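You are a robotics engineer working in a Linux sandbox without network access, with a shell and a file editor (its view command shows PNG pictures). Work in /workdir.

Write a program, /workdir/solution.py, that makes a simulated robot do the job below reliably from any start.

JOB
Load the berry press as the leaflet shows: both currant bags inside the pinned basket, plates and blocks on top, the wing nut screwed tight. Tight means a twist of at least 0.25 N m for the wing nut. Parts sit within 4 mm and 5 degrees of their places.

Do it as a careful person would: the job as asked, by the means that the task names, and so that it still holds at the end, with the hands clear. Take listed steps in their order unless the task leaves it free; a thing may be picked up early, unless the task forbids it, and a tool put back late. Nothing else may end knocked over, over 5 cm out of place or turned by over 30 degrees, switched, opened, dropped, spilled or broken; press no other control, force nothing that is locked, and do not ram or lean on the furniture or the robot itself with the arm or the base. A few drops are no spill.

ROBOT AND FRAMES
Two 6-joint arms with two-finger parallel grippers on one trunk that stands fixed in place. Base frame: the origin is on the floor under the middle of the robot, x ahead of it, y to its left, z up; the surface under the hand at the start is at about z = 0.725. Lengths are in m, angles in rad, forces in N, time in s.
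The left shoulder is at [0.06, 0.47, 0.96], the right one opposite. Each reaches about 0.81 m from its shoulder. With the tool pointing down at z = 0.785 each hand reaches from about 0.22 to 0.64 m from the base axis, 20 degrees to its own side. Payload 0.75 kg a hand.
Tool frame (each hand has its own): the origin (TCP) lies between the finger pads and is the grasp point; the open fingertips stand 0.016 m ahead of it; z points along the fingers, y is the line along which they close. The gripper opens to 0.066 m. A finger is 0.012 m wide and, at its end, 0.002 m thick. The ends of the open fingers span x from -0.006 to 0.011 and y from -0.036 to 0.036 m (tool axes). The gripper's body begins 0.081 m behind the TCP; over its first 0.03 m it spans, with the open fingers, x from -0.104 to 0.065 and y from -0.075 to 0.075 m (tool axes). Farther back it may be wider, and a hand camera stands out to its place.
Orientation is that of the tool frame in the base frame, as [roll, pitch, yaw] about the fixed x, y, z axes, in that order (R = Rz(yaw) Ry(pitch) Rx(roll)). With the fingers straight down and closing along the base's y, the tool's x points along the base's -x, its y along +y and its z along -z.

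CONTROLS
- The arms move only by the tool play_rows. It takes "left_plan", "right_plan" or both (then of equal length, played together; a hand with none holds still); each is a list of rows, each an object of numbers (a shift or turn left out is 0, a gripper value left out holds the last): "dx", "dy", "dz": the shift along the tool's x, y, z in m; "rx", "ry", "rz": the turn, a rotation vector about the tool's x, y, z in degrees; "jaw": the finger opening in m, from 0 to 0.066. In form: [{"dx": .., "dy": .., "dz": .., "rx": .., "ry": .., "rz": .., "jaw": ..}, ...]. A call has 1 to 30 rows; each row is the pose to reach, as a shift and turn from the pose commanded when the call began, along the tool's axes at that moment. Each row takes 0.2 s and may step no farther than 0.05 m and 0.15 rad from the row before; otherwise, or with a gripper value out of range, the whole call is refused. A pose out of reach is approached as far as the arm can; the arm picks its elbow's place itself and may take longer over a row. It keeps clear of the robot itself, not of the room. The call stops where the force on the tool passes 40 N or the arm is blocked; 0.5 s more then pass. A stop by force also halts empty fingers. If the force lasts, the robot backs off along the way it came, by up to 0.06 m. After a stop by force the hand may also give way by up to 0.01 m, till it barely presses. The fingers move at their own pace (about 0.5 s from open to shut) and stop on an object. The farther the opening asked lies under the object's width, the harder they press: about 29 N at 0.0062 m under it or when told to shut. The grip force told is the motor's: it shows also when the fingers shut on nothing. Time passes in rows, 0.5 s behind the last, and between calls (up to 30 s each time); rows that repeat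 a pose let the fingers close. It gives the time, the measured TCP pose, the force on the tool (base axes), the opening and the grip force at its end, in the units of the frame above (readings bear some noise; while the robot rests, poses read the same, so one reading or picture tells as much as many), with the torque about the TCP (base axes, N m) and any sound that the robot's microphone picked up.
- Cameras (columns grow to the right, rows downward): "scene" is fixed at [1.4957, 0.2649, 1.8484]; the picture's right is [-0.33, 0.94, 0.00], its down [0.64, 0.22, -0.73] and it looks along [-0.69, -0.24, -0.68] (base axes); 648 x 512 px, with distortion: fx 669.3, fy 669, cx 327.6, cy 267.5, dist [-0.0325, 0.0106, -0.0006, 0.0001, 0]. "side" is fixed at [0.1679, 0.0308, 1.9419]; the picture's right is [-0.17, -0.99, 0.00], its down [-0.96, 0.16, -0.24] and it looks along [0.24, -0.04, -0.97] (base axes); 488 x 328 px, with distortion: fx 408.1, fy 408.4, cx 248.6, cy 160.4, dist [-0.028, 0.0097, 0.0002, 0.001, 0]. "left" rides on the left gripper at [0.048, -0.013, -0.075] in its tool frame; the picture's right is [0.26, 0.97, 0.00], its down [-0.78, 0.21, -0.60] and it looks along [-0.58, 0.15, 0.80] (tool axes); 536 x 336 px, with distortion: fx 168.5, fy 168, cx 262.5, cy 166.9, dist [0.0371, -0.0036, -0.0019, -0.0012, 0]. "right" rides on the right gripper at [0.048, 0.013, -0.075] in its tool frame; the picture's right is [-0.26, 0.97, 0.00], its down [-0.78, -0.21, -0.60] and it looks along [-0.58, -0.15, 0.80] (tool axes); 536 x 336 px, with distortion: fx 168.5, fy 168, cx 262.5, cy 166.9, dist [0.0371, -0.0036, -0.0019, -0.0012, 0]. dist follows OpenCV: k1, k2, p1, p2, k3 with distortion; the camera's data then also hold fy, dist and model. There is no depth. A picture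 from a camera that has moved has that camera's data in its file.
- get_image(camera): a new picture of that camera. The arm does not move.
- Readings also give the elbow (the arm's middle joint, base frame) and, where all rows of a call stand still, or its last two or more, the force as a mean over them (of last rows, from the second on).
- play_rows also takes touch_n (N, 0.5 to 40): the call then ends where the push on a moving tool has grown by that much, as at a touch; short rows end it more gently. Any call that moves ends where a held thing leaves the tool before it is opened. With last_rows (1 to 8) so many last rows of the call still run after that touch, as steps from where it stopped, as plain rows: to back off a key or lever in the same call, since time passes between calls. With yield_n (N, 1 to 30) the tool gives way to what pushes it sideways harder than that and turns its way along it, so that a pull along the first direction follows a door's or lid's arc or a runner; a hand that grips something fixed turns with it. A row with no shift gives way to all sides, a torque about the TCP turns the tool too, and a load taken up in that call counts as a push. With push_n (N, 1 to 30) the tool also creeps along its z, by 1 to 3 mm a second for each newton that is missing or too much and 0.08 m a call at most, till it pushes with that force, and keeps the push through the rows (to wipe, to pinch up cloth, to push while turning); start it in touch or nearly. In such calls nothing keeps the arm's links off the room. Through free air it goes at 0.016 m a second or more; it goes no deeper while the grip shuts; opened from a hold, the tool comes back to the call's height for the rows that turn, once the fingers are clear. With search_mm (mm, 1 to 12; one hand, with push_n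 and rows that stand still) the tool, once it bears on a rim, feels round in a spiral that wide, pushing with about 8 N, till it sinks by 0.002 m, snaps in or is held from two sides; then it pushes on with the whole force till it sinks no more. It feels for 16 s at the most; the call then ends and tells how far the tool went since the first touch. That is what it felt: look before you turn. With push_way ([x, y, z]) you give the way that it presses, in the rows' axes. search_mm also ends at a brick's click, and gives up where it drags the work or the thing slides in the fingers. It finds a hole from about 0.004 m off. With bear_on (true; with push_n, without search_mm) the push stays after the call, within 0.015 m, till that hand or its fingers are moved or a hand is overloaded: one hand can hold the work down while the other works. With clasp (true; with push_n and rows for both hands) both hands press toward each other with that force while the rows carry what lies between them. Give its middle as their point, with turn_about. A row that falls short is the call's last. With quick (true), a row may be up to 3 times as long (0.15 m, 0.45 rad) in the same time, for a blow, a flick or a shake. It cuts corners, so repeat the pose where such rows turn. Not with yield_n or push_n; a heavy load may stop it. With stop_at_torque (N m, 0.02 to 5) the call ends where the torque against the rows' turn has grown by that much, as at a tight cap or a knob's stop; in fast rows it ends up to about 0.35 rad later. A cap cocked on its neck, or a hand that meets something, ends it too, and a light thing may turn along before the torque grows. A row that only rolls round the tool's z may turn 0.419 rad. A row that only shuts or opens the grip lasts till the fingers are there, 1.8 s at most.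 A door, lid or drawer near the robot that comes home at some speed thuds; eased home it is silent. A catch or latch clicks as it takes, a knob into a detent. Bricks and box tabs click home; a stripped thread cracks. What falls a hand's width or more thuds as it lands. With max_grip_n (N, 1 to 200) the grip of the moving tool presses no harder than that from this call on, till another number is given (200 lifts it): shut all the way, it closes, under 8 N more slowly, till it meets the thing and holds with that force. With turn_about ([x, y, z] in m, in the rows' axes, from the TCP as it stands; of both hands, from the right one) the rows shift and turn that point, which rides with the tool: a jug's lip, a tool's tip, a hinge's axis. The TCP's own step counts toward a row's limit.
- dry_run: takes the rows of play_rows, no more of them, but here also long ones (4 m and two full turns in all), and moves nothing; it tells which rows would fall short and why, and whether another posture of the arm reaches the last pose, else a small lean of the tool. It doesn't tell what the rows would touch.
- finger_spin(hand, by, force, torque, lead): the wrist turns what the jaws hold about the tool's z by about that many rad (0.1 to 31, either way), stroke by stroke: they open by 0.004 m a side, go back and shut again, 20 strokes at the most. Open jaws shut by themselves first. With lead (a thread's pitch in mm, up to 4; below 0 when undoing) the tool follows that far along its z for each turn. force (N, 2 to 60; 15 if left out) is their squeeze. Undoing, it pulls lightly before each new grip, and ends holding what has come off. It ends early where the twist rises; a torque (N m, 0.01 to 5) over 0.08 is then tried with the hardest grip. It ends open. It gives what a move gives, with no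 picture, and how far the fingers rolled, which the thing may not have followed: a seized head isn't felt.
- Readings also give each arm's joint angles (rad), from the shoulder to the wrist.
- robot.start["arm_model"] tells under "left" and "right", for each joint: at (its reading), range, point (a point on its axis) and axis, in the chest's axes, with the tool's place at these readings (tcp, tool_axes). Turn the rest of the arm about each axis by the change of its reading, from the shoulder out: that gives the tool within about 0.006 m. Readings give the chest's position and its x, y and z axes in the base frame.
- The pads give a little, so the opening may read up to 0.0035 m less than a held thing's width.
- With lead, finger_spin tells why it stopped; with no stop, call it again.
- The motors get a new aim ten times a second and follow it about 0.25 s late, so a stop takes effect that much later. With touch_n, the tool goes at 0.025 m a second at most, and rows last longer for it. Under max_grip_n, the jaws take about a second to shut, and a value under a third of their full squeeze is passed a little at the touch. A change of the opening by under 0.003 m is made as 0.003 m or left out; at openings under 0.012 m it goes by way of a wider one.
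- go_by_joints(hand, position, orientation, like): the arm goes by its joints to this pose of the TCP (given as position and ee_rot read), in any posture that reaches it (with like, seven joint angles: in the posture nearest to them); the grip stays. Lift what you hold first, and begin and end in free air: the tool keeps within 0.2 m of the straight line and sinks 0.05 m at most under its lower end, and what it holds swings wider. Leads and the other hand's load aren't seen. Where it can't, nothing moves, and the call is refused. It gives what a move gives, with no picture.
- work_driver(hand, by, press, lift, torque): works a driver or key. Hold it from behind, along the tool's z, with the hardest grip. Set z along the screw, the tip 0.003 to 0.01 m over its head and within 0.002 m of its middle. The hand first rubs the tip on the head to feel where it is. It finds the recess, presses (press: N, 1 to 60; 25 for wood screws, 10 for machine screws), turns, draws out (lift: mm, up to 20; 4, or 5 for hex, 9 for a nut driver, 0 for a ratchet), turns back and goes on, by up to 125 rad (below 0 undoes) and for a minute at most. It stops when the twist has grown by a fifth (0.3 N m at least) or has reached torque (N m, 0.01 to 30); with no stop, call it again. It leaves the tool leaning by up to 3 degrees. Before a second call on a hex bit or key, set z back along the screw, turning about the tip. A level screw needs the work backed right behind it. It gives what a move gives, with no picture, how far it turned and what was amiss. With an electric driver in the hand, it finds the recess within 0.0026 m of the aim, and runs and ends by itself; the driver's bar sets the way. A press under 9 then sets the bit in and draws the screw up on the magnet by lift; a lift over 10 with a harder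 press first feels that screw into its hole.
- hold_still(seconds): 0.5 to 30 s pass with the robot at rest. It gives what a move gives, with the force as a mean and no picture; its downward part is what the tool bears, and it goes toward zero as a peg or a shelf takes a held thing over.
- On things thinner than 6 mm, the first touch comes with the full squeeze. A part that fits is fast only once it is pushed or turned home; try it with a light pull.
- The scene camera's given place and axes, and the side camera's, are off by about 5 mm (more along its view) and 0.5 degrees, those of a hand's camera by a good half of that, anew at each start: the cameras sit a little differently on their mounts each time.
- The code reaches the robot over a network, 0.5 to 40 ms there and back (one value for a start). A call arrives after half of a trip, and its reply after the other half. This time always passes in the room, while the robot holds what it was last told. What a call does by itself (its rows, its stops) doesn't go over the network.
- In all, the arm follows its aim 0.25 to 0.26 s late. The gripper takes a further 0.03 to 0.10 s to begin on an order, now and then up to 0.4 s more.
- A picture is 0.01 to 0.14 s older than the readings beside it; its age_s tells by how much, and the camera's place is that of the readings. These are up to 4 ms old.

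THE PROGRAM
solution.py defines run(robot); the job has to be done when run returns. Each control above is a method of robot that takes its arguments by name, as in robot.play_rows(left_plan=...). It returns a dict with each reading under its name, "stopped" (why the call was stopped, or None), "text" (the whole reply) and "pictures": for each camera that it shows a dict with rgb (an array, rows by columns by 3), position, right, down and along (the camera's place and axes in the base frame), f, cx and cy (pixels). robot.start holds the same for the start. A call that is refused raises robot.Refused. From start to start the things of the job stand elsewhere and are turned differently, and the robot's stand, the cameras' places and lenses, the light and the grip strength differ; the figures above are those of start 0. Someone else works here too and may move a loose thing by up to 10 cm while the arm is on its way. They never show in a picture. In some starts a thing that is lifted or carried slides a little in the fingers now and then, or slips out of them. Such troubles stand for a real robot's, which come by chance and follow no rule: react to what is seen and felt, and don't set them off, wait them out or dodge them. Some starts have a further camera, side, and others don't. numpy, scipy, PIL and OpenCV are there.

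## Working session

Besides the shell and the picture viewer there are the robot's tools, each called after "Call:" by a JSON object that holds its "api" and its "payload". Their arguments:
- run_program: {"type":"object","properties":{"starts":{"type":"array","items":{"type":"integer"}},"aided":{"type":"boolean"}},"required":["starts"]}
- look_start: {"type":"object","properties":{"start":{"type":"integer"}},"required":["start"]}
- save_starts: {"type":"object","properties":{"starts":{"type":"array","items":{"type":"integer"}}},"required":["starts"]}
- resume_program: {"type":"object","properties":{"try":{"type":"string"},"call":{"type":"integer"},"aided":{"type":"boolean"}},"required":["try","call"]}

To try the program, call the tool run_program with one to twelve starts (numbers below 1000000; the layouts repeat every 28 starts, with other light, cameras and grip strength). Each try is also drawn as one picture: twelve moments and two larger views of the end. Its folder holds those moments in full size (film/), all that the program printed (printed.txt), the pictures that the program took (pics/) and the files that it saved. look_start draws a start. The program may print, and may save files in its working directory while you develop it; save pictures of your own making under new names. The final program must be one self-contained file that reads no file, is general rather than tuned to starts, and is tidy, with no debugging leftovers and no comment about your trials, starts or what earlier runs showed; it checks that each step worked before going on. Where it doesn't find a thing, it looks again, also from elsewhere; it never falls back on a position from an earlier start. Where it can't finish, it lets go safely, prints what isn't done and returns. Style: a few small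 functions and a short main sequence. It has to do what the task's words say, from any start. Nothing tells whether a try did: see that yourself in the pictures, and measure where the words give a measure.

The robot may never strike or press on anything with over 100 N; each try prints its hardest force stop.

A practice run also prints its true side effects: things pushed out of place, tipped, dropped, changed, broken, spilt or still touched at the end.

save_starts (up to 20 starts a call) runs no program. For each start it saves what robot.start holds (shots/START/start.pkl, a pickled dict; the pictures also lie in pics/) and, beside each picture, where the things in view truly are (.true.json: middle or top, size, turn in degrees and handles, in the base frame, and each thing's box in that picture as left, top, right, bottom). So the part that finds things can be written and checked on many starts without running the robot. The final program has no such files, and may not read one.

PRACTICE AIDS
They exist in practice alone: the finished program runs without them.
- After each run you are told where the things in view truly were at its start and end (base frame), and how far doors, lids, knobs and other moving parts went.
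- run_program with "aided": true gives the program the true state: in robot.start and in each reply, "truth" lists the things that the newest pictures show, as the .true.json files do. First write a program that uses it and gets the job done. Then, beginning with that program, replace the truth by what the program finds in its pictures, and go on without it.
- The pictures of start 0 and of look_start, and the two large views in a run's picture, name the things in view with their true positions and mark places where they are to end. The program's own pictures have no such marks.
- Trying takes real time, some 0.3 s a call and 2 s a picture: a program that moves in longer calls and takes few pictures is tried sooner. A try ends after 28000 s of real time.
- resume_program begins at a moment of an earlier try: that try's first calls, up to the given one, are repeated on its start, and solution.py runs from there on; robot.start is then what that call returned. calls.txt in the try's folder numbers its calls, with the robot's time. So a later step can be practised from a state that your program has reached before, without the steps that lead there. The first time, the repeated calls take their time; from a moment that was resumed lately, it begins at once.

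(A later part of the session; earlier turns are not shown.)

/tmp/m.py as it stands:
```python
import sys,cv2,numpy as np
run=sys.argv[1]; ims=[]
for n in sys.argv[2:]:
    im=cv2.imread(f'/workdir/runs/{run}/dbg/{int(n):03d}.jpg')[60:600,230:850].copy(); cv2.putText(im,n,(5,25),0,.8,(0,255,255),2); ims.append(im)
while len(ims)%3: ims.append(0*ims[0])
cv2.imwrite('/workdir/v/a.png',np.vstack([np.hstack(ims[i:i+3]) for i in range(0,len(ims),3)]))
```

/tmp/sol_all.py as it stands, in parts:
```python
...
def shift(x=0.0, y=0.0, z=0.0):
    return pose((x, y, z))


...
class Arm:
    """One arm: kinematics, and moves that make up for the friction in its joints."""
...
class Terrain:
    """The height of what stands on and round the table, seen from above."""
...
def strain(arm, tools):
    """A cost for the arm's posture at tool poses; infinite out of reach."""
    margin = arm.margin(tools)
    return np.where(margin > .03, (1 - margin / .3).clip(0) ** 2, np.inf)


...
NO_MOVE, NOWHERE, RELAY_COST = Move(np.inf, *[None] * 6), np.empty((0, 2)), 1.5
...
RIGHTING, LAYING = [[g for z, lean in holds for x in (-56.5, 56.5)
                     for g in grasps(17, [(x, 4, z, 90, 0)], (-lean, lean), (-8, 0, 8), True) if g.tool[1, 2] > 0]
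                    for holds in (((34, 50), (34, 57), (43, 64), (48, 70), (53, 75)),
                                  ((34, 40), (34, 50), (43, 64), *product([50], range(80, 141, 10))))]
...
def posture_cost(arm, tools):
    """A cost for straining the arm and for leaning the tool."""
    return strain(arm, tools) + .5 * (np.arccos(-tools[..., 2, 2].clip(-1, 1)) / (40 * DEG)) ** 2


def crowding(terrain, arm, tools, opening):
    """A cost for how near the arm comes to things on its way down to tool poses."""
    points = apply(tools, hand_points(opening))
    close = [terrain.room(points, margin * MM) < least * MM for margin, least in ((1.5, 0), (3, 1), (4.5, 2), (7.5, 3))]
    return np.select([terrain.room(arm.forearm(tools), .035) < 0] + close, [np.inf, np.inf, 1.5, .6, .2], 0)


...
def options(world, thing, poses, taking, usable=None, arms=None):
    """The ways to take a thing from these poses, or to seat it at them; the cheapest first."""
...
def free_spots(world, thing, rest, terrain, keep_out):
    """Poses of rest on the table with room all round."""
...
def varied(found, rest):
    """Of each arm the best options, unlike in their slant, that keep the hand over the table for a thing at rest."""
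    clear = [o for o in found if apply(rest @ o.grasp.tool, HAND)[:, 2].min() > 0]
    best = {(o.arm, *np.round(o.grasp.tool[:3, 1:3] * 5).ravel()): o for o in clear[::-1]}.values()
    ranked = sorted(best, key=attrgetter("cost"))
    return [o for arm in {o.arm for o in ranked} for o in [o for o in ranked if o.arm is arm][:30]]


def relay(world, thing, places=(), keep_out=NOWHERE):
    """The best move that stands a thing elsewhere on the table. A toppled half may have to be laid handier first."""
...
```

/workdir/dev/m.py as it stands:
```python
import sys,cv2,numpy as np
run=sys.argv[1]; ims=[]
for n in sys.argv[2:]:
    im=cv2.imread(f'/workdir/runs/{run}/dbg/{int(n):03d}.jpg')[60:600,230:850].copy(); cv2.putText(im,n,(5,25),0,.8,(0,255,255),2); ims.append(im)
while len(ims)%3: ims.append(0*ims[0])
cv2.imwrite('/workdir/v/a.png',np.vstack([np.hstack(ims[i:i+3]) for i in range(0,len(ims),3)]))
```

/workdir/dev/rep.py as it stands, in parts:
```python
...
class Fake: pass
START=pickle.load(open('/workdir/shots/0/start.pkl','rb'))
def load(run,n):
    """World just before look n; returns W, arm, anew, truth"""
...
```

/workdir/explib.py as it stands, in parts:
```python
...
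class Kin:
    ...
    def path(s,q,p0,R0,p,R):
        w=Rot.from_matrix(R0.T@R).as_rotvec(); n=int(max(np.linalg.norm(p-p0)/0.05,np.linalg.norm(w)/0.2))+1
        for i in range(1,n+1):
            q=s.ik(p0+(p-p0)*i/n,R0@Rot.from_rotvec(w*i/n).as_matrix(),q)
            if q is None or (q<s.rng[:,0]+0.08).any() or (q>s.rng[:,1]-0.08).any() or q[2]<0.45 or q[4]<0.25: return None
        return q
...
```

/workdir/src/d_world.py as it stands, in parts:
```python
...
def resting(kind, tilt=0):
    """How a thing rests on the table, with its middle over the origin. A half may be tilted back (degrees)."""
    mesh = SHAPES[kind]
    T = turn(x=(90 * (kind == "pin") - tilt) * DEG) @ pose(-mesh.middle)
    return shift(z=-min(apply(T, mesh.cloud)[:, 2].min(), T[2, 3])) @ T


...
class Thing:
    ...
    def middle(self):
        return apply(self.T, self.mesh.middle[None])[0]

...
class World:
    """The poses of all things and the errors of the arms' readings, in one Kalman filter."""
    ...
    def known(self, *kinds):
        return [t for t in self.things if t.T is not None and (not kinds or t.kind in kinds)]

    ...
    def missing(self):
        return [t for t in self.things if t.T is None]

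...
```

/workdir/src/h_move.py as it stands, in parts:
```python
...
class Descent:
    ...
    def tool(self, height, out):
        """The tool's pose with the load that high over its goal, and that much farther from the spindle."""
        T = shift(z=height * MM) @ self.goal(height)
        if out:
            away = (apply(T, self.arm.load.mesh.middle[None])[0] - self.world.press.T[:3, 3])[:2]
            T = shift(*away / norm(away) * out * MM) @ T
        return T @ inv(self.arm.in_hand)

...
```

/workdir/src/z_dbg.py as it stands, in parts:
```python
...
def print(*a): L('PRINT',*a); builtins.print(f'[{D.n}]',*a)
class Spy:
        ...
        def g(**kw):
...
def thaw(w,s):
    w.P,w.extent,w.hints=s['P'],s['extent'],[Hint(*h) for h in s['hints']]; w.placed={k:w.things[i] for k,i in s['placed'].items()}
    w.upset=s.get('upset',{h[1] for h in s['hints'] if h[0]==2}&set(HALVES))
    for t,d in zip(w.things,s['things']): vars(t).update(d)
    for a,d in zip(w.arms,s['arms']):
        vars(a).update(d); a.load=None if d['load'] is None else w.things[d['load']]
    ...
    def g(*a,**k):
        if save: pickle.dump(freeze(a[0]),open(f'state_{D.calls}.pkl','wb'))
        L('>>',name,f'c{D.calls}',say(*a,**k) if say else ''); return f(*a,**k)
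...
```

Call:
{"api": "run_program", "payload": {"starts": [0,3,4,8,1,5,9,10,21,22,26,49], "aided": true}}

```text
start 0: the program ran to its end; ended at 643 s after 321 calls; force stops 0; side effects: none; picture: runs/048_start0/film.png
truly, at the start (base frame, m): berry press middle [0.55, -0.1, 0.812], turned -90.0 degrees; black-banded basket half middle [0.61, 0.106, 0.775], turned -90.0 degrees; green-banded basket half middle [0.483, 0.11, 0.775], turned 81.0 degrees; currant bag middle [0.652, -0.367, 0.761], turned -13.0 degrees; pressing plate middle [0.753, -0.478, 0.742], turned -63.0 degrees; pressing block middle [0.442, -0.258, 0.737], turned -126.0 degrees; locking pin middle [0.384, 0.198, 0.733], turned 11.0 degrees; currant bag middle [0.384, -0.152, 0.761], turned 90.0 degrees; pressing plate middle [0.547, -0.343, 0.742], turned -97.0 degrees; pressing block middle [0.403, -0.335, 0.737], turned -89.0 degrees; locking pin middle [0.596, 0.251, 0.733], turned 90.0 degrees; wing nut middle [0.472, 0.419, 0.745], turned -24.0 degrees; pin holder middle [0.49, 0.285, 0.742], turned 0.0 degrees
truly, at the end (base frame, m): berry press middle [0.428, -0.044, 0.812], turned -96.0 degrees; black-banded basket half middle [0.466, -0.049, 0.809], turned -96.0 degrees; green-banded basket half middle [0.409, -0.043, 0.809], turned 85.0 degrees; currant bag middle [0.407, -0.042, 0.795], turned 85.0 degrees; pressing plate middle [0.753, -0.478, 0.742], turned -63.0 degrees; pressing block middle [0.442, -0.258, 0.737], turned -126.0 degrees; locking pin middle [0.384, 0.198, 0.733], turned 11.0 degrees; currant bag middle [0.471, -0.048, 0.795], turned -96.0 degrees; pressing plate middle [0.547, -0.343, 0.742], turned -97.0 degrees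; pressing block middle [0.403, -0.335, 0.737], turned -89.0 degrees; locking pin middle [0.596, 0.251, 0.733], turned 90.0 degrees; wing nut middle [0.472, 0.419, 0.745], turned -24.0 degrees; pin holder middle [0.49, 0.285, 0.742], turned 0.0 degrees
[19] Trying again: the left arm was stopped: test drop
[73] Trying again: the left arm was stopped: test drop
[125] Not done: test over. Still to go in: pin, pin, plate, plate, block, block, nut. Nut tight: False.

start 3: the program ran to its end; ended at 673 s after 310 calls; force stops 0; side effects: none; picture: runs/048_start3/film.png
truly, at the start (base frame, m): berry press middle [0.451, -0.05, 0.812], turned -90.0 degrees; black-banded basket half middle [0.519, 0.19, 0.775], turned -98.0 degrees; green-banded basket half middle [0.286, 0.367, 0.775], turned 85.0 degrees; currant bag middle [0.678, -0.275, 0.761], turned 102.0 degrees; pressing plate middle [0.557, -0.336, 0.742], turned -72.0 degrees; pressing block middle [0.553, -0.206, 0.737], turned 67.0 degrees; locking pin middle [0.303, 0.211, 0.733], turned 156.0 degrees; currant bag middle [0.337, -0.218, 0.761], turned -46.0 degrees; pressing plate middle [0.431, -0.349, 0.742], turned -84.0 degrees; pressing block middle [0.333, -0.322, 0.737], turned 57.0 degrees; locking pin middle [0.338, 0.113, 0.733], turned -173.0 degrees; wing nut middle [0.642, 0.308, 0.745], turned 9.0 degrees; pin holder middle [0.39, 0.335, 0.742], turned 0.0 degrees
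truly, at the end (base frame, m): berry press middle [0.389, -0.012, 0.812], turned -86.0 degrees; black-banded basket half middle [0.428, -0.01, 0.809], turned -87.0 degrees; green-banded basket half middle [0.37, -0.015, 0.809], turned 94.0 degrees; currant bag middle [0.368, -0.014, 0.795], turned 94.0 degrees; pressing plate middle [0.557, -0.336, 0.742], turned -72.0 degrees; pressing block middle [0.553, -0.206, 0.737], turned 67.0 degrees; locking pin middle [0.275, 0.249, 0.733], turned 119.0 degrees; currant bag middle [0.433, -0.009, 0.795], turned -87.0 degrees; pressing plate middle [0.431, -0.349, 0.742], turned -84.0 degrees; pressing block middle [0.333, -0.322, 0.737], turned 57.0 degrees; locking pin middle [0.279, 0.091, 0.733], turned -165.0 degrees; wing nut middle [0.642, 0.308, 0.745], turned 9.0 degrees; pin holder middle [0.39, 0.347, 0.742], turned 6.0 degrees
[59] Trying again: the left arm was stopped: test drop
[89] Trying again: the left arm was stopped: test drop
[118] Not done: test over. Still to go in: pin, pin, plate, plate, block, block, nut. Nut tight: False.

start 4: the program ran to its end; ended at 591 s after 296 calls; force stops 0; side effects: none; picture: runs/048_start4/film.png
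truly, at the start (base frame, m): berry press middle [0.543, -0.108, 0.812], turned -100.0 degrees; black-banded basket half middle [0.599, 0.214, 0.775], turned -11.0 degrees; green-banded basket half middle [0.384, 0.117, 0.775], turned -51.0 degrees; currant bag middle [0.684, -0.381, 0.761], turned -3.0 degrees; pressing plate middle [0.569, -0.341, 0.742], turned 105.0 degrees; pressing block middle [0.342, -0.196, 0.737], turned 115.0 degrees; locking pin middle [0.585, 0.374, 0.733], turned -66.0 degrees; currant bag middle [0.351, -0.322, 0.761], turned -92.0 degrees; pressing plate middle [0.389, -0.507, 0.742], turned -131.0 degrees; pressing block middle [0.467, -0.335, 0.737], turned 155.0 degrees; locking pin middle [0.316, 0.272, 0.733], turned 46.0 degrees; wing nut middle [0.431, 0.389, 0.745], turned 15.0 degrees; pin holder middle [0.44, 0.285, 0.742], turned 0.0 degrees
truly, at the end (base frame, m): berry press middle [0.378, -0.055, 0.812], turned -104.0 degrees; black-banded basket half middle [0.416, -0.065, 0.809], turned -103.0 degrees; green-banded basket half middle [0.36, -0.052, 0.809], turned 76.0 degrees; currant bag middle [0.419, -0.063, 0.795], turned -103.0 degrees; pressing plate middle [0.569, -0.341, 0.742], turned 105.0 degrees; pressing block middle [0.342, -0.196, 0.737], turned 115.0 degrees; locking pin middle [0.585, 0.374, 0.733], turned -66.0 degrees; currant bag middle [0.356, -0.05, 0.795], turned 77.0 degrees; pressing plate middle [0.389, -0.507, 0.742], turned -131.0 degrees; pressing block middle [0.467, -0.335, 0.737], turned 155.0 degrees; locking pin middle [0.316, 0.272, 0.733], turned 46.0 degrees; wing nut middle [0.431, 0.389, 0.745], turned 15.0 degrees; pin holder middle [0.44, 0.285, 0.742], turned 0.0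 degrees
[19] Trying again: the left arm was stopped: test drop
[71] Trying again: the left arm was stopped: test drop
[116] Not done: test over. Still to go in: pin, pin, plate, plate, block, block, nut. Nut tight: False.

start 8: the program ran to its end; ended at 558 s after 282 calls; force stops 0; side effects: none; picture: runs/048_start8/film.png
truly, at the start (base frame, m): berry press middle [0.516, -0.039, 0.812], turned -92.0 degrees; black-banded basket half middle [0.579, 0.175, 0.775], turned -90.0 degrees; green-banded basket half middle [0.418, 0.195, 0.775], turned -87.0 degrees; currant bag middle [0.619, -0.214, 0.761], turned -144.0 degrees; pressing plate middle [0.533, -0.441, 0.742], turned 169.0 degrees; pressing block middle [0.403, -0.216, 0.737], turned 15.0 degrees; locking pin middle [0.312, 0.369, 0.733], turned 161.0 degrees; currant bag middle [0.38, -0.4, 0.761], turned -143.0 degrees; pressing plate middle [0.494, -0.308, 0.742], turned -70.0 degrees; pressing block middle [0.341, -0.138, 0.737], turned -174.0 degrees; locking pin middle [0.635, 0.326, 0.733], turned 1.0 degrees; wing nut middle [0.662, 0.437, 0.745], turned 46.0 degrees; pin holder middle [0.44, 0.335, 0.742], turned 0.0 degrees
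truly, at the end (base frame, m): berry press middle [0.412, -0.027, 0.812], turned -99.0 degrees; black-banded basket half middle [0.45, -0.033, 0.809], turned -100.0 degrees; green-banded basket half middle [0.393, -0.024, 0.809], turned 81.0 degrees; currant bag middle [0.454, -0.029, 0.795], turned -99.0 degrees; pressing plate middle [0.533, -0.441, 0.742], turned 169.0 degrees; pressing block middle [0.403, -0.216, 0.737], turned 15.0 degrees; locking pin middle [0.312, 0.369, 0.733], turned 161.0 degrees; currant bag middle [0.388, -0.024, 0.795], turned 81.0 degrees; pressing plate middle [0.494, -0.308, 0.742], turned -70.0 degrees; pressing block middle [0.341, -0.138, 0.737], turned -174.0 degrees; locking pin middle [0.635, 0.326, 0.733], turned 1.0 degrees; wing nut middle [0.662, 0.437, 0.745], turned 46.0 degrees; pin holder middle [0.44, 0.335, 0.742], turned 0.0 degrees
[71] Trying again: the left arm was stopped: test drop
[112] Not done: test over. Still to go in: pin, pin, plate, plate, block, block, nut. Nut tight: False.

start 1: the program ran to its end; ended at 630 s after 318 calls; force stops 0; side effects: none; picture: runs/048_start1/film.png
truly, at the start (base frame, m): berry press middle [0.434, -0.083, 0.812], turned -102.0 degrees; black-banded basket half middle [0.402, 0.119, 0.775], turned 165.0 degrees; green-banded basket half middle [0.503, 0.314, 0.775], turned -22.0 degrees; currant bag middle [0.277, -0.477, 0.761], turned 150.0 degrees; pressing plate middle [0.456, -0.339, 0.742], turned 92.0 degrees; pressing block middle [0.39, -0.502, 0.737], turned -21.0 degrees; locking pin middle [0.217, 0.237, 0.733], turned 141.0 degrees; currant bag middle [0.35, -0.26, 0.761], turned 159.0 degrees; pressing plate middle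 [0.57, -0.454, 0.742], turned -134.0 degrees; pressing block middle [0.242, -0.112, 0.737], turned 122.0 degrees; locking pin middle [0.593, 0.104, 0.733], turned -169.0 degrees; wing nut middle [0.283, 0.39, 0.745], turned 126.0 degrees; pin holder middle [0.34, 0.285, 0.742], turned 0.0 degrees; leaflet middle [0.731, -0.114, 0.858], turned -90.0 degrees
truly, at the end (base frame, m): berry press middle [0.357, -0.037, 0.812], turned -109.0 degrees; black-banded basket half middle [0.393, -0.049, 0.809], turned -109.0 degrees; green-banded basket half middle [0.338, -0.032, 0.809], turned 71.0 degrees; currant bag middle [0.394, -0.052, 0.795], turned -109.0 degrees; pressing plate middle [0.456, -0.339, 0.742], turned 92.0 degrees; pressing block middle [0.39, -0.502, 0.737], turned -21.0 degrees; locking pin middle [0.217, 0.237, 0.733], turned 141.0 degrees; currant bag middle [0.336, -0.032, 0.795], turned 72.0 degrees; pressing plate middle [0.57, -0.454, 0.742], turned -134.0 degrees; pressing block middle [0.256, -0.15, 0.737], turned 61.0 degrees; locking pin middle [0.593, 0.104, 0.733], turned -169.0 degrees; wing nut middle [0.283, 0.39, 0.745], turned 126.0 degrees; pin holder middle [0.34, 0.285, 0.742], turned 0.0 degrees
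[73] Trying again: the left arm was stopped: test drop
[104] Trying again: the left arm was stopped: test drop
[122] Not done: test over. Still to go in: pin, pin, plate, plate, block, block, nut. Nut tight: False.

start 5: the program ran to its end; ended at 569 s after 268 calls; force stops 0; side effects: none; picture: runs/048_start5/film.png
truly, at the start (base frame, m): berry press middle [0.45, -0.1, 0.812], turned -90.0 degrees; black-banded basket half middle [0.48, 0.113, 0.775], turned 76.0 degrees; green-banded basket half middle [0.32, 0.13, 0.775], turned -45.0 degrees; currant bag middle [0.572, -0.316, 0.761], turned -89.0 degrees; pressing plate middle [0.27, -0.24, 0.742], turned -87.0 degrees; pressing block middle [0.282, -0.064, 0.737], turned 11.0 degrees; locking pin middle [0.35, 0.373, 0.733], turned 50.0 degrees; currant bag middle [0.441, -0.283, 0.761], turned 139.0 degrees; pressing plate middle [0.493, -0.44, 0.742], turned -3.0 degrees; pressing block middle [0.316, -0.447, 0.737], turned 55.0 degrees; locking pin middle [0.623, 0.38, 0.733], turned -71.0 degrees; wing nut middle [0.489, 0.28, 0.745], turned -79.0 degrees; pin holder middle [0.39, 0.285, 0.742], turned 0.0 degrees; leaflet middle [0.711, -0.019, 0.858], turned -83.0 degrees
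truly, at the end (base frame, m): berry press middle [0.372, -0.024, 0.812], turned -92.0 degrees; black-banded basket half middle [0.41, -0.026, 0.809], turned -92.0 degrees; green-banded basket half middle [0.353, -0.025, 0.809], turned 88.0 degrees; currant bag middle [0.413, -0.025, 0.795], turned -92.0 degrees; pressing plate middle [0.27, -0.24, 0.742], turned -87.0 degrees; pressing block middle [0.324, -0.268, 0.737], turned 160.0 degrees; locking pin middle [0.35, 0.373, 0.733], turned 50.0 degrees; currant bag middle [0.349, -0.023, 0.795], turned 89.0 degrees; pressing plate middle [0.493, -0.44, 0.742], turned -3.0 degrees; pressing block middle [0.316, -0.447, 0.737], turned 55.0 degrees; locking pin middle [0.623, 0.38, 0.733], turned -71.0 degrees; wing nut middle [0.489, 0.28, 0.745], turned -79.0 degrees; pin holder middle [0.39, 0.285, 0.742], turned 0.0 degrees
[22] Trying again: the left arm was stopped: test drop
[38] Trying again: the left arm was stopped: test drop
[103] Not done: test over. Still to go in: pin, pin, plate, plate, block, block, nut. Nut tight: False.

start 9: the program ran to its end; ended at 654 s after 319 calls; force stops 0; side effects: none; picture: runs/048_start9/film.png
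truly, at the start (base frame, m): berry press middle [0.53, -0.049, 0.812], turned -93.0 degrees; black-banded basket half middle [0.599, 0.196, 0.775], turned -72.0 degrees; green-banded basket half middle [0.428, 0.186, 0.775], turned -73.0 degrees; currant bag middle [0.621, -0.267, 0.761], turned -73.0 degrees; pressing plate middle [0.527, -0.445, 0.742], turned -94.0 degrees; pressing block middle [0.335, -0.004, 0.737], turned -86.0 degrees; locking pin middle [0.442, 0.442, 0.733], turned -49.0 degrees; currant bag middle [0.481, -0.262, 0.761], turned -56.0 degrees; pressing plate middle [0.338, -0.247, 0.742], turned 45.0 degrees; pressing block middle [0.328, -0.382, 0.737], turned -36.0 degrees; locking pin middle [0.333, 0.059, 0.733], turned -99.0 degrees; wing nut middle [0.63, 0.393, 0.745], turned -1.0 degrees; pin holder middle [0.44, 0.335, 0.742], turned 0.0 degrees
truly, at the end (base frame, m): berry press middle [0.364, -0.065, 0.812], turned -109.0 degrees; black-banded basket half middle [0.4, -0.077, 0.809], turned -109.0 degrees; green-banded basket half middle [0.346, -0.058, 0.809], turned 71.0 degrees; currant bag middle [0.343, -0.057, 0.795], turned 72.0 degrees; pressing plate middle [0.527, -0.445, 0.742], turned -94.0 degrees; pressing block middle [0.288, 0.13, 0.737], turned -94.0 degrees; locking pin middle [0.442, 0.442, 0.733], turned -49.0 degrees; currant bag middle [0.405, -0.077, 0.795], turned -108.0 degrees; pressing plate middle [0.338, -0.247, 0.742], turned 45.0 degrees; pressing block middle [0.328, -0.382, 0.737], turned -36.0 degrees; locking pin middle [0.333, 0.059, 0.733], turned -99.0 degrees; wing nut middle [0.63, 0.393, 0.745], turned -1.0 degrees; pin holder middle [0.44, 0.335, 0.742], turned 0.0 degrees
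[96] Trying again: the left arm was stopped: test drop
[125] Not done: test over. Still to go in: pin, pin, plate, plate, block, block, nut. Nut tight: False.

start 10: the program ran to its end; ended at 989 s after 347 calls; force stops 0; side effects: bp back on the floor; picture: runs/048_start10/film.png
truly, at the start (base frame, m): berry press middle [0.538, 0.027, 0.812], turned -171.0 degrees; black-banded basket half middle [0.336, 0.199, 0.775], turned -94.0 degrees; green-banded basket half middle [0.488, 0.223, 0.775], turned -7.0 degrees; currant bag middle [0.615, -0.177, 0.761], turned 78.0 degrees; pressing plate middle [0.633, -0.368, 0.742], turned -119.0 degrees; pressing block middle [0.349, -0.153, 0.737], turned 136.0 degrees; locking pin middle [0.572, 0.401, 0.733], turned 159.0 degrees; currant bag middle [0.508, -0.235, 0.761], turned -81.0 degrees; pressing plate middle [0.489, -0.419, 0.742], turned 69.0 degrees; pressing block middle [0.382, -0.263, 0.737], turned -1.0 degrees; locking pin middle [0.514, 0.346, 0.733], turned 10.0 degrees; wing nut middle [0.67, 0.264, 0.745], turned 7.0 degrees; pin holder middle [0.44, 0.335, 0.742], turned 0.0 degrees
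truly, at the end (base frame, m): berry press middle [0.396, 0.014, 0.812], turned -161.0 degrees; black-banded basket half middle [-0.251, 0.127, 0.059], turned 92.0 degrees; green-banded basket half middle [0.488, 0.223, 0.775], turned -7.0 degrees; currant bag middle [0.391, 0.036, 0.795], turned 18.0 degrees; pressing plate middle [0.633, -0.368, 0.742], turned -119.0 degrees; pressing block middle [0.349, -0.153, 0.737], turned 136.0 degrees; locking pin middle [0.572, 0.401, 0.733], turned 159.0 degrees; currant bag middle [0.41, -0.026, 0.795], turned -158.0 degrees; pressing plate middle [0.489, -0.419, 0.742], turned 69.0 degrees; pressing block middle [0.382, -0.263, 0.737], turned -1.0 degrees; locking pin middle [0.514, 0.346, 0.733], turned 10.0 degrees; wing nut middle [0.67, 0.264, 0.745], turned 7.0 degrees; pin holder middle [0.44, 0.335, 0.742], turned 0.0 degrees
[57] Trying again: the left arm was stopped: test drop
[133] Not done: the black is not to be found. Still to go in: black, green, pin, pin, plate, plate, block, block, nut. Nut tight: False.

start 21: the program ran to its end; ended at 1321 s after 487 calls; force stops 0; side effects: none; picture: runs/048_start21/film.png
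truly, at the start (base frame, m): berry press middle [0.397, -0.037, 0.812], turned -88.0 degrees; black-banded basket half middle [0.25, 0.188, 0.775], turned 82.0 degrees; green-banded basket half middle [0.436, 0.196, 0.775], turned -9.0 degrees; currant bag middle [0.548, -0.389, 0.761], turned -88.0 degrees; pressing plate middle [0.377, -0.217, 0.742], turned -52.0 degrees; pressing block middle [0.251, -0.197, 0.737], turned 145.0 degrees; locking pin middle [0.359, 0.119, 0.733], turned -90.0 degrees; currant bag middle [0.353, -0.343, 0.761], turned -159.0 degrees; pressing plate middle [0.29, -0.469, 0.742], turned 75.0 degrees; pressing block middle [0.444, -0.366, 0.737], turned -180.0 degrees; locking pin middle [0.317, 0.316, 0.754], turned -155.0 degrees; wing nut middle [0.493, 0.332, 0.745], turned -118.0 degrees; leaflet middle [0.679, -0.08, 0.858], turned -80.0 degrees; pin holder middle [0.278, 0.356, 0.742], turned -23.0 degrees
truly, at the end (base frame, m): berry press middle [0.397, -0.037, 0.812], turned -88.0 degrees; black-banded basket half middle [0.356, 0.163, 0.758], turned -174.0 degrees; green-banded basket half middle [0.423, 0.213, 0.775], turned -48.0 degrees; currant bag middle [0.439, -0.035, 0.795], turned -87.0 degrees; pressing plate middle [0.377, -0.217, 0.742], turned -52.0 degrees; pressing block middle [0.251, -0.197, 0.737], turned 145.0 degrees; locking pin middle [0.359, 0.119, 0.733], turned -90.0 degrees; currant bag middle [0.376, -0.037, 0.795], turned 93.0 degrees; pressing plate middle [0.29, -0.469, 0.742], turned 75.0 degrees; pressing block middle [0.444, -0.366, 0.737], turned -180.0 degrees; locking pin middle [0.317, 0.316, 0.754], turned -155.0 degrees; wing nut middle [0.493, 0.332, 0.745], turned -118.0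 degrees; pin holder middle [0.278, 0.356, 0.742], turned -23.0 degrees
[29] The bag sits badly and is taken again.
[42] Trying again: the right arm was stopped: stopped in row 5 (right hand): the held thing left the tool; the commanded pose is now the measured one
[70] Trying again: the left arm was stopped: test drop
[89] Trying again: no way to bring the black to its place
[106] Trying again: no way to bring the black to its place
[124] Trying again: no way to bring the black to its place
[142] Trying again: no way to bring the black to its place
[159] Trying again: no way to bring the black to its place
[176] Trying again: no way to bring the black to its place
[193] Not done: no way to bring the black to its place. Still to go in: black, green, pin, pin, plate, plate, block, block, nut. Nut tight: False.

start 22: the program ran to its end; ended at 538 s after 247 calls; force stops 0; side effects: none; picture: runs/048_start22/film.png
truly, at the start (base frame, m): berry press middle [0.434, -0.092, 0.812], turned -87.0 degrees; black-banded basket half middle [0.535, 0.141, 0.775], turned -88.0 degrees; green-banded basket half middle [0.426, 0.131, 0.775], turned 89.0 degrees; currant bag middle [0.534, -0.309, 0.761], turned -94.0 degrees; pressing plate middle [0.661, -0.463, 0.742], turned -167.0 degrees; pressing block middle [0.319, -0.298, 0.737], turned -16.0 degrees; locking pin middle [0.264, 0.093, 0.733], turned -6.0 degrees; currant bag middle [0.441, -0.294, 0.761], turned 53.0 degrees; pressing plate middle [0.452, -0.486, 0.742], turned 74.0 degrees; pressing block middle [0.632, -0.305, 0.737], turned 64.0 degrees; locking pin middle [0.296, 0.19, 0.733], turned -4.0 degrees; wing nut middle [0.607, 0.315, 0.745], turned 166.0 degrees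; pin holder middle [0.39, 0.285, 0.742], turned 0.0 degrees
truly, at the end (base frame, m): berry press middle [0.361, -0.046, 0.812], turned -90.0 degrees; black-banded basket half middle [0.4, -0.045, 0.809], turned -89.0 degrees; green-banded basket half middle [0.614, 0.091, 0.762], turned 148.0 degrees; currant bag middle [0.402, -0.045, 0.795], turned -90.0 degrees; pressing plate middle [0.661, -0.463, 0.742], turned -167.0 degrees; pressing block middle [0.319, -0.298, 0.737], turned -16.0 degrees; locking pin middle [0.264, 0.093, 0.733], turned -6.0 degrees; currant bag middle [0.34, -0.046, 0.795], turned 91.0 degrees; pressing plate middle [0.452, -0.486, 0.742], turned 74.0 degrees; pressing block middle [0.632, -0.305, 0.737], turned 64.0 degrees; locking pin middle [0.296, 0.19, 0.733], turned -4.0 degrees; wing nut middle [0.607, 0.315, 0.745], turned 166.0 degrees; pin holder middle [0.39, 0.285, 0.742], turned 0.0 degrees
[51] Trying again: the left arm was stopped: test drop
[72] Trying again: the left arm was stopped: test drop
[75] Trying again: no way to bring the green to its place
[78] Trying again: no way to bring the green to its place
[81] Trying again: no way to bring the green to its place
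[84] Trying again: no way to bring the green to its place
[87] Trying again: no way to bring the green to its place
[90] Trying again: no way to bring the green to its place
[93] Not done: no way to bring the green to its place. Still to go in: green, pin, pin, plate, plate, block, block, nut. Nut tight: False.

start 26: the program ran to its end; ended at 1062 s after 385 calls; force stops 0; side effects: none; picture: runs/048_start26/film.png
truly, at the start (base frame, m): berry press middle [0.49, -0.057, 0.812], turned -98.0 degrees; black-banded basket half middle [0.482, 0.159, 0.775], turned 158.0 degrees; green-banded basket half middle [0.309, 0.189, 0.775], turned -90.0 degrees; currant bag middle [0.664, -0.138, 0.761], turned -95.0 degrees; pressing plate middle [0.511, -0.282, 0.742], turned 64.0 degrees; pressing block middle [0.529, -0.411, 0.737], turned -63.0 degrees; locking pin middle [0.333, 0.319, 0.733], turned 84.0 degrees; currant bag middle [0.356, -0.336, 0.761], turned -104.0 degrees; pressing plate middle [0.673, -0.41, 0.742], turned 156.0 degrees; pressing block middle [0.311, -0.164, 0.737], turned 103.0 degrees; locking pin middle [0.319, 0.361, 0.733], turned -169.0 degrees; wing nut middle [0.636, 0.424, 0.745], turned 175.0 degrees; pin holder middle [0.44, 0.335, 0.742], turned 0.0 degrees
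truly, at the end (base frame, m): berry press middle [0.395, 0.006, 0.812], turned -103.0 degrees; black-banded basket half middle [0.393, 0.157, 0.786], turned -122.0 degrees; green-banded basket half middle [0.3, 0.192, 0.775], turned -96.0 degrees; currant bag middle [0.374, 0.011, 0.795], turned 78.0 degrees; pressing plate middle [0.511, -0.282, 0.742], turned 64.0 degrees; pressing block middle [0.529, -0.411, 0.737], turned -63.0 degrees; locking pin middle [0.333, 0.319, 0.733], turned 84.0 degrees; currant bag middle [0.436, -0.002, 0.795], turned -102.0 degrees; pressing plate middle [0.673, -0.41, 0.742], turned 156.0 degrees; pressing block middle [0.311, -0.164, 0.737], turned 103.0 degrees; locking pin middle [0.319, 0.361, 0.733], turned -169.0 degrees; wing nut middle [0.636, 0.424, 0.745], turned 175.0 degrees; pin holder middle [0.44, 0.335, 0.742], turned 0.0 degrees
[70] Trying again: the left arm was stopped: test drop
[152] Not done: the black is not to be found. Still to go in: black, green, pin, pin, plate, plate, block, block, nut. Nut tight: False.

start 49: the program ran to its end; ended at 1253 s after 445 calls; force stops 0; side effects: none; picture: runs/048_start49/film.png
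truly, at the start (base frame, m): berry press middle [0.397, -0.037, 0.812], turned -88.0 degrees; black-banded basket half middle [0.25, 0.188, 0.775], turned 82.0 degrees; green-banded basket half middle [0.436, 0.196, 0.775], turned -9.0 degrees; currant bag middle [0.548, -0.389, 0.761], turned -88.0 degrees; pressing plate middle [0.377, -0.217, 0.742], turned -52.0 degrees; pressing block middle [0.251, -0.197, 0.737], turned 145.0 degrees; locking pin middle [0.359, 0.119, 0.733], turned -90.0 degrees; currant bag middle [0.353, -0.343, 0.761], turned -159.0 degrees; pressing plate middle [0.29, -0.47, 0.742], turned 75.0 degrees; pressing block middle [0.444, -0.367, 0.737], turned -180.0 degrees; locking pin middle [0.317, 0.316, 0.754], turned -155.0 degrees; wing nut middle [0.493, 0.332, 0.745], turned -118.0 degrees; leaflet middle [0.679, -0.08, 0.858], turned -80.0 degrees; pin holder middle [0.278, 0.356, 0.742], turned -23.0 degrees
truly, at the end (base frame, m): berry press middle [0.397, -0.037, 0.812], turned -88.0 degrees; black-banded basket half middle [0.357, 0.137, 0.758], turned -172.0 degrees; green-banded basket half middle [0.431, 0.201, 0.775], turned -19.0 degrees; currant bag middle [0.375, -0.04, 0.795], turned 94.0 degrees; pressing plate middle [0.377, -0.217, 0.742], turned -52.0 degrees; pressing block middle [0.251, -0.197, 0.737], turned 145.0 degrees; locking pin middle [0.359, 0.119, 0.733], turned -90.0 degrees; currant bag middle [0.438, -0.035, 0.795], turned -88.0 degrees; pressing plate middle [0.29, -0.47, 0.742], turned 75.0 degrees; pressing block middle [0.444, -0.367, 0.737], turned -180.0 degrees; locking pin middle [0.317, 0.316, 0.754], turned -155.0 degrees; wing nut middle [0.493, 0.332, 0.745], turned -118.0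 degrees; pin holder middle [0.278, 0.356, 0.742], turned -23.0 degrees
[53] Trying again: the left arm was stopped: test drop
[76] Trying again: no way to bring the black to its place
[94] Trying again: no way to bring the black to its place
[111] Trying again: no way to bring the black to its place
[128] Trying again: no way to bring the black to its place
[145] Trying again: no way to bring the black to its place
[162] Trying again: no way to bring the black to its place
[179] Not done: no way to bring the black to its place. Still to go in: black, green, pin, pin, plate, plate, block, block, nut. Nut tight: False.
```

```bash
cd /workdir; for s in 0 3 4 8 1 5 9 10 21 22 26 49; do echo "== $s"; grep -E "DROP|LANDED|rough True" runs/048_start$s/log.txt | cut -c1-150; done
```

```text
== 0
DROP green row 22 of 33 foot at [492. 110.  26.]
LANDED green {'centre': [0.493, 0.12, 0.775], 'yaw': 1.0, 'tilt': 0} press [ 0.56 -0.1 ]
DROP black row 11 of 21 foot at [485.  -6. 132.]
LANDED black {'centre': [0.631, 0.061, 0.762], 'yaw': -111.0, 'tilt': 90} press [ 0.44 -0.05]
>> take c198 black left cost 3.5 seat None contact [-56.5   4.   50. ] toolz [0.14, 0.86, 0.5] spare 0.016 rough True
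>> take c223 black left cost 3.8 seat None contact [-56.5   4.   34. ] toolz [0.0, 0.77, -0.64] spare 0.016 rough True
== 3
>> take c90 bag right cost 4.8 seat None contact [ 0. 31. 52.] toolz [0.33, -0.28, -0.9] spare 0.016 rough True
DROP black row 11 of 18 foot at [402.  -4. 129.]
LANDED black {'centre': [0.515, 0.084, 0.762], 'yaw': -45.0, 'tilt': 90} press [ 0.4  -0.01]
>> take c162 black left cost 3.3 seat None contact [-56.5   4.   34. ] toolz [0.0, 0.77, -0.64] spare 0.016 rough True
DROP green row 25 of 38 foot at [416.  31. 203.]
LANDED green {'centre': [0.259, 0.182, 0.762], 'yaw': 83.0, 'tilt': 90} press [ 0.4  -0.01]
>> take c248 green left cost 3.5 seat None contact [-56.5   4.   48. ] toolz [0.0, 0.94, -0.34] spare 0.016 rough True
== 4
DROP green row 8 of 18 foot at [375. 132.  25.]
LANDED green {'centre': [0.367, 0.136, 0.775], 'yaw': -43.0, 'tilt': 0} press [ 0.55 -0.11]
DROP black row 26 of 74 foot at [661. 111.  70.]
LANDED black {'centre': [0.634, 0.093, 0.775], 'yaw': 47.0, 'tilt': 0} press [ 0.38 -0.06]
== 8
DROP green row 14 of 54 foot at [394. 128. 158.]
LANDED green {'centre': [0.572, 0.173, 0.762], 'yaw': -102.0, 'tilt': 90} press [ 0.42 -0.03]
>> take c185 green left cost 1.6 seat None contact [-56.5   4.   50. ] toolz [0.0, 1.0, -0.0] spare 0.016 rough True
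>> take c223 green left cost 2.9 seat None contact [-56.5   4.   34. ] toolz [0.0, 0.84, -0.54] spare 0.016 rough True
== 1
DROP black row 24 of 35 foot at [356. -14. 207.]
LANDED black {'centre': [0.525, 0.018, 0.762], 'yaw': 23.0, 'tilt': 90} press [ 0.37 -0.04]
>> take c195 black left cost 3.9 seat None contact [56.5  4.  34. ] toolz [0.0, 0.77, -0.64] spare 0.016 rough True
DROP green row 14 of 42 foot at [503. 129.  74.]
LANDED green {'centre': [0.503, 0.204, 0.775], 'yaw': 2.0, 'tilt': 0} press [ 0.37 -0.04]
== 5
DROP black row 22 of 36 foot at [509. 104.  33.]
LANDED black {'centre': [0.517, 0.115, 0.775], 'yaw': -6.0, 'tilt': 0} press [ 0.46 -0.1 ]
DROP green row 17 of 23 foot at [332. 117.  27.]
LANDED green {'centre': [0.323, 0.143, 0.775], 'yaw': 13.0, 'tilt': 0} press [ 0.46 -0.1 ]
== 9
>> take c140 bag right cost 2.8 seat None contact [ 0. 31. 52.] toolz [0.0, 0.14, -0.99] spare 0.016 rough True
DROP green row 26 of 49 foot at [401. -27. 207.]
LANDED green {'centre': [0.449, 0.173, 0.762], 'yaw': -4.0, 'tilt': 90} press [ 0.37 -0.07]
>> take c249 green left cost 2.9 seat None contact [-56.5   4.   34. ] toolz [0.0, 0.77, -0.64] spare 0.016 rough True
== 10
DROP black row 17 of 32 foot at [375.  72. 202.]
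LANDED black {'centre': [-0.25, 0.124, 0.06], 'yaw': 91.0, 'tilt': 127} press [0.4  0.01]
== 21
DROP black row 26 of 52 foot at [353.  75. 185.]
LANDED black {'centre': [0.356, 0.163, 0.758], 'yaw': -174.0, 'tilt': 82} press [ 0.4  -0.04]
== 22
DROP black row 10 of 20 foot at [417.   6. 129.]
LANDED black {'centre': [0.497, 0.071, 0.775], 'yaw': -88.0, 'tilt': 0} press [ 0.37 -0.04]
DROP green row 17 of 27 foot at [369. -25. 196.]
LANDED green {'centre': [0.614, 0.091, 0.762], 'yaw': 148.0, 'tilt': 90} press [ 0.37 -0.04]
== 26
>> take c110 bag right cost 4.9 seat None contact [ 0. 31. 52.] toolz [-0.62, 0.28, -0.74] spare 0.016 rough True
DROP black row 19 of 38 foot at [390.  96. 211.]
LANDED black {'centre': [0.393, 0.157, 0.786], 'yaw': -122.0, 'tilt': 103} press [0.4 0. ]
== 49
DROP black row 26 of 53 foot at [350.  74. 189.]
LANDED black {'centre': [0.357, 0.137, 0.758], 'yaw': -172.0, 'tilt': 82} press [ 0.4  -0.04]
```

```bash
cd /workdir; W=160 ./lg 048_start49 53 78 | cut -c1-160 | head -50; ls runs/048_start49/*.pkl runs/048_start22/*.pkl runs/048_start21/*.pkl
```

```text
 53 l [212 170 121] w8.5 *bla:.58 hand (0.0 0.8 -1.2 -0.6 0.6 1.0)
>> lower c134 
DROP black row 26 of 53 foot at [350. 74. 189.]
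 jump left [-0. 0. 4.]
PRINT Trying again: the left arm was stopped: test drop
>> recover c137 
>> install c137 
>> correction c137 
 54 l [376 -11 243] w65.8
LANDED black {'centre': [0.357, 0.137, 0.758], 'yaw': -172.0, 'tilt': 82} press [ 0.4 -0.04]
 55 l [384 -4 245] w65.8
 seat bag 0 .40 est(-1.3 1.0 34.2 0.9 1.4 -0.5) true(-0.6 0.0 34.5 0.0 0.0 -0.0) tilt 0
 seat bag 1 .72 est(0.3 0.1 34.6 -1.7 1.1 -178.7) true(1.1 -0.1 34.5 -0.0 -0.0 -178.0) tilt 0
 56 l [344 119 208] w65.8
 57 l [441 202 250] w65.8
 58 l [398 194 250] w65.8
 59 l [367 152 225] w65.8
 60 l [406 155 207] w65.8
 61 l [508 186 205] w65.8
 62 l [378 95 251] w65.8
 63 l [318 166 251] w65.8
 64 r [396 -40 250] w66.0
 65 r [318 -34 246] w66.0
 66 l [259 94 250] w65.8
 67 l [439 167 250] w65.8
 68 l [463 119 246] w65.8
 69 l [379 307 251] w65.8
 70 l [258 295 251] w65.8
 71 l [516 157 246] w65.8
 72 r [ 378 -107 252] w66.0
 73 r [258 -94 250] w66.0
 74 l [501 295 250] w65.8
 75 l [319 365 251] w65.8
 76 l [379 140 244] w65.8
PRINT Trying again: no way to bring the black to its place
>> recover c187 
>> let_go c187 
>> install c189 
>> correction c189 
 77 l [377 -10 246] w65.8
 78 l [383 -5 246] w65.8
 seat bag 0 .27 est(-1.5 1.0 33.2 0.6 1.5 0.5) true(-0.6 0.0 34.5 0.0 0.0 -0.0) tilt 0
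 seat bag 1 .53 est(1.0 0.2 34.5 0.1 1.1 -178.5) true(1.1 -0.1 34.5 -0.0 -0.0 -178.0) tilt 0
runs/048_start21/state_109.pkl
runs/048_start21/state_134.pkl
runs/048_start21/state_163.pkl
runs/048_start21/state_183.pkl
runs/048_start21/state_229.pkl
runs/048_start21/state_271.pkl
runs/048_start21/state_315.pkl
runs/048_start21/state_34.pkl
runs/048_start21/state_359.pkl
runs/048_start21/state_401.pkl
runs/048_start21/state_443.pkl
runs/048_start21/state_65.pkl
runs/048_start21/state_92.pkl
runs/048_start22/state_106.pkl
runs/048_start22/state_128.pkl
runs/048_start22/state_164.pkl
runs/048_start22/state_182.pkl
runs/048_start22/state_191.pkl
runs/048_start22/state_200.pkl
runs/048_start22/state_209.pkl
runs/048_start22/state_218.pkl
runs/048_start22/state_227.pkl
runs/048_start22/state_236.pkl
runs/048_start22/state_31.pkl
runs/048_start22/state_54.pkl
runs/048_start22/state_81.pkl
runs/048_start49/state_117.pkl
runs/048_start49/state_137.pkl
runs/048_start49/state_189.pkl
runs/048_start49/state_233.pkl
runs/048_start49/state_275.pkl
runs/048_start49/state_317.pkl
runs/048_start49/state_34.pkl
runs/048_start49/state_359.pkl
runs/048_start49/state_401.pkl
runs/048_start49/state_65.pkl
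runs/048_start49/state_90.pkl
```

```bash
cd /workdir; cat > dev/why.py <<'E'
from rep import *
run,st,kind=sys.argv[1:4]
rb=Fake(); rb.start=START; A=[Arm(rb,h) for h in('left','right')]; W=World(rb,A); thaw(W,pickle.load(open(f'/workdir/runs/{run}/state_{st}.pkl','rb')))
t=W.known(kind)[0]; print(t.middle.round(3),t.T[:3,:3].round(2),'missing',[x.kind for x in W.missing()], W.extent)
for name,G in (('RIGHTING',RIGHTING),('LAYING',LAYING)):
    holds=np.array([g.tool for g in G]); terr=Terrain(W,[t])
    for arm in A:
        tools=t.T@holds; pc=posture_cost(arm,tools)+strain(arm,shift(z=.04)@tools); cr=crowding(terr,arm,tools,.033); cr2=crowding(terr,arm,tools,.025)
        print(name,arm.name,len(G),'reach',(pc<np.inf).sum(),'free',(cr<np.inf).sum(),(cr2<np.inf).sum(),'both',(pc+np.minimum(cr,cr2)<np.inf).sum())
    o=options(W,t,[t.T],True,G); print('  options',len(o),[(round(x.cost,1),x.arm.name,x.grasp.tool[:3,2].round(2).tolist()) for x in o[:3]])
rest=resting(kind,90); print('spots on back',len(free_spots(W,t,rest,Terrain(W,[t]),NOWHERE)),'upright',len(free_spots(W,t,resting(kind),Terrain(W,[t]),NOWHERE)))
print('varied',len(varied(o,rest)))
m=relay(W,t); print(m.cost)
E
./py dev/why.py 048_start49 189 black; ./py dev/why.py 048_start21 229 black; ./py dev/why.py 048_start22 191 green; python dev/m.py 048_start49 76
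```

```text
[0.38 0.14 0.75] [[-0.48  0.86 -0.14]
 [-0.2   0.05  0.98]
 [ 0.85  0.5   0.15]] missing ['pin'] (array([ 0.21, -0.53]), array([0.56, 0.4 ]))
RIGHTING left 60 reach 4 free 0 0 both 0
RIGHTING right 60 reach 0 free 0 0 both 0
  options 0 []
LAYING left 120 reach 0 free 0 0 both 0
LAYING right 120 reach 0 free 0 0 both 0
  options 0 []
spots on back 30 upright 241
varied 0
inf
[0.36 0.16 0.77] [[-0.95  0.28 -0.11]
 [-0.15 -0.14  0.98]
 [ 0.26  0.95  0.18]] missing ['pin'] (array([ 0.21, -0.53]), array([0.57, 0.4 ]))
RIGHTING left 60 reach 0 free 0 0 both 0
RIGHTING right 60 reach 0 free 0 0 both 0
  options 0 []
LAYING left 120 reach 0 free 0 0 both 0
LAYING right 120 reach 0 free 0 0 both 0
  options 0 []
spots on back 57 upright 275
varied 0
inf
[0.61 0.1  0.75] [[-0.85 -0.08 -0.53]
 [ 0.52  0.04 -0.85]
 [ 0.09 -1.    0.01]] missing [] (array([ 0.25, -0.54]), array([0.71, 0.35]))
RIGHTING left 60 reach 0 free 50 50 both 0
RIGHTING right 60 reach 0 free 50 50 both 0
  options 0 []
LAYING left 120 reach 0 free 80 80 both 0
LAYING right 120 reach 0 free 80 80 both 0
  options 0 []
spots on back 866 upright 1363
varied 0
inf
```

View /workdir/v/a.png

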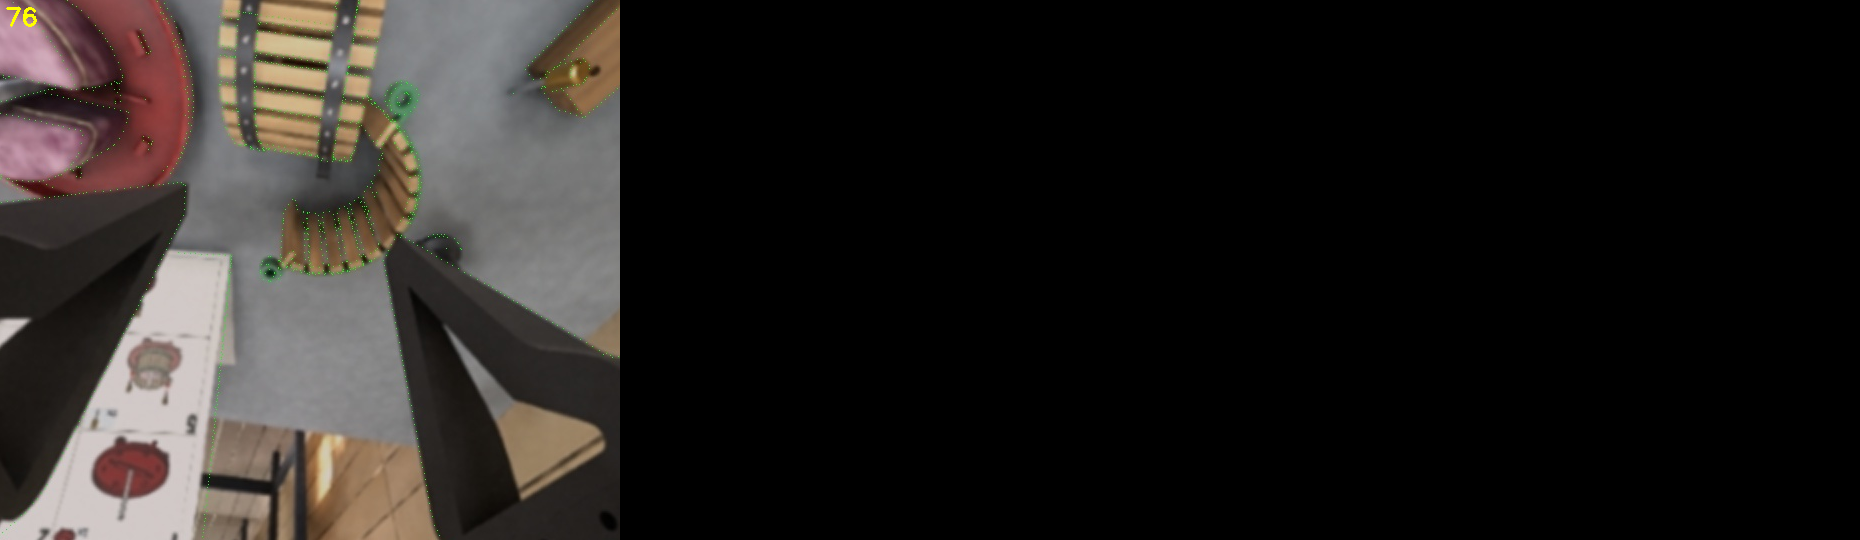

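```bash
cd /workdir; python - <<'E'
import glob,re,collections,os
n=0; C=collections.Counter(); rows=[]
for r in sorted(glob.glob('runs/0[234]*')):
    b=int(r[5:8])
    if b>=46 or not os.path.exists(r+'/log.txt'): continue
    L=open(r+'/log.txt').read().split('\n')
    if not any(l.startswith('survey') for l in L): continue
    n+=1; kind=None; last=None
    for l in L:
        m=re.match(r'>> take c\d+ (\w+) ',l)
        if m: kind=m.group(1); seat='seat None' not in l
        if re.match(r'\s*\d+ c\d+',l): last=l
        if l.startswith('PRINT') and ('left the tool' in l or 'are empty' in l):
            C[kind]+=1
            if kind in('black','green'): rows.append((r,kind,seat,last[:70],[x for x in L if 'Not done' in x][:1]))
print(n,C)
for x in rows: print(x)
E
for r in runs/033* runs/039* runs/045*; do grep -H "Not done" $r/printed.txt; done
```

```text
118 Counter({'pin': 9, 'plate': 7, 'block': 5, 'bag': 5, 'nut': 2, 'press': 1, 'black': 1, 'green': 1})
('runs/030_start212', 'black', True, '120 c276 506s l [657 311 118] w9.4 *bla:0.32 pin:0.51 hand (0.3 -0.0 -', [])
('runs/038_start274', 'green', True, ' 77 c190 248s l [393 136 123] w8.4 *gre:0.46 pin:0.64 hand (0.1 1.2 -0', ['PRINT Not done: the green is not to be found. Still to go in: green, pin, pin, plate, plate, block, block, nut. Nut tight: False.'])
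runs/033_start242/printed.txt:Not done: the fingers did not get round the plate. Still to go in: plate, block, block, nut. Nut tight: False.
runs/039_start285/printed.txt:Not done: the green is not to be found. Still to go in: green, pin, pin, plate, plate, block, block, nut. Nut tight: False.
runs/045_start310/printed.txt:Not done: no way to bring the black to its place. Still to go in: black, green, pin, pin, plate, plate, block, block, nut. Nut tight: False.
```

```bash
cd /workdir; cat src/[a-k]_*.py > solution.py; python -m py_compile solution.py; python dev/unused.py; awk 'length>120' solution.py; wc solution.py; mkdir -p backup/src_049; cp src/*.py backup/src_049/; cp solution.py backup/final_049.py; for d in runs/047* runs/048*; do rm -rf $d/pics $d/dbg $d/*.pkl; done; du -sh .; cat dev/check*.py 2>/dev/null | head -40; ls dev
```

```text
120 0 1891
 1890 12505 94618 solution.py
951M	.
ba.py
ba_finger.py
cols.py
dragf.py
ed.py
endnut.py
err.py
errs.pkl
fin.py
flip.py
full.py
inhand.py
init_views.py
inst.pkl
lay.py
lib.py
m.py
models0.py
params.json
plot.py
reach.py
rep.py
show.py
sp.py
sp2.py
sr.py
sr2.py
t1.py
t2.py
t3.py
t_bias.py
t_det.py
t_err.py
t_err2.py
t_green.py
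t_lag.py
t_lift.py
t_lift2.py
t_plan.py
t_rel.py
t_right.py
t_rim.py
t_route.py
t_seq.py
t_sp.py
t_sp2.py
t_top.py
t_x.py
tmp.py
tr1.py
unused.py
vis0.py
why.py
x_drop.py
x_probe.py
x_take.py
x_tmp.py
x_topple.py
```

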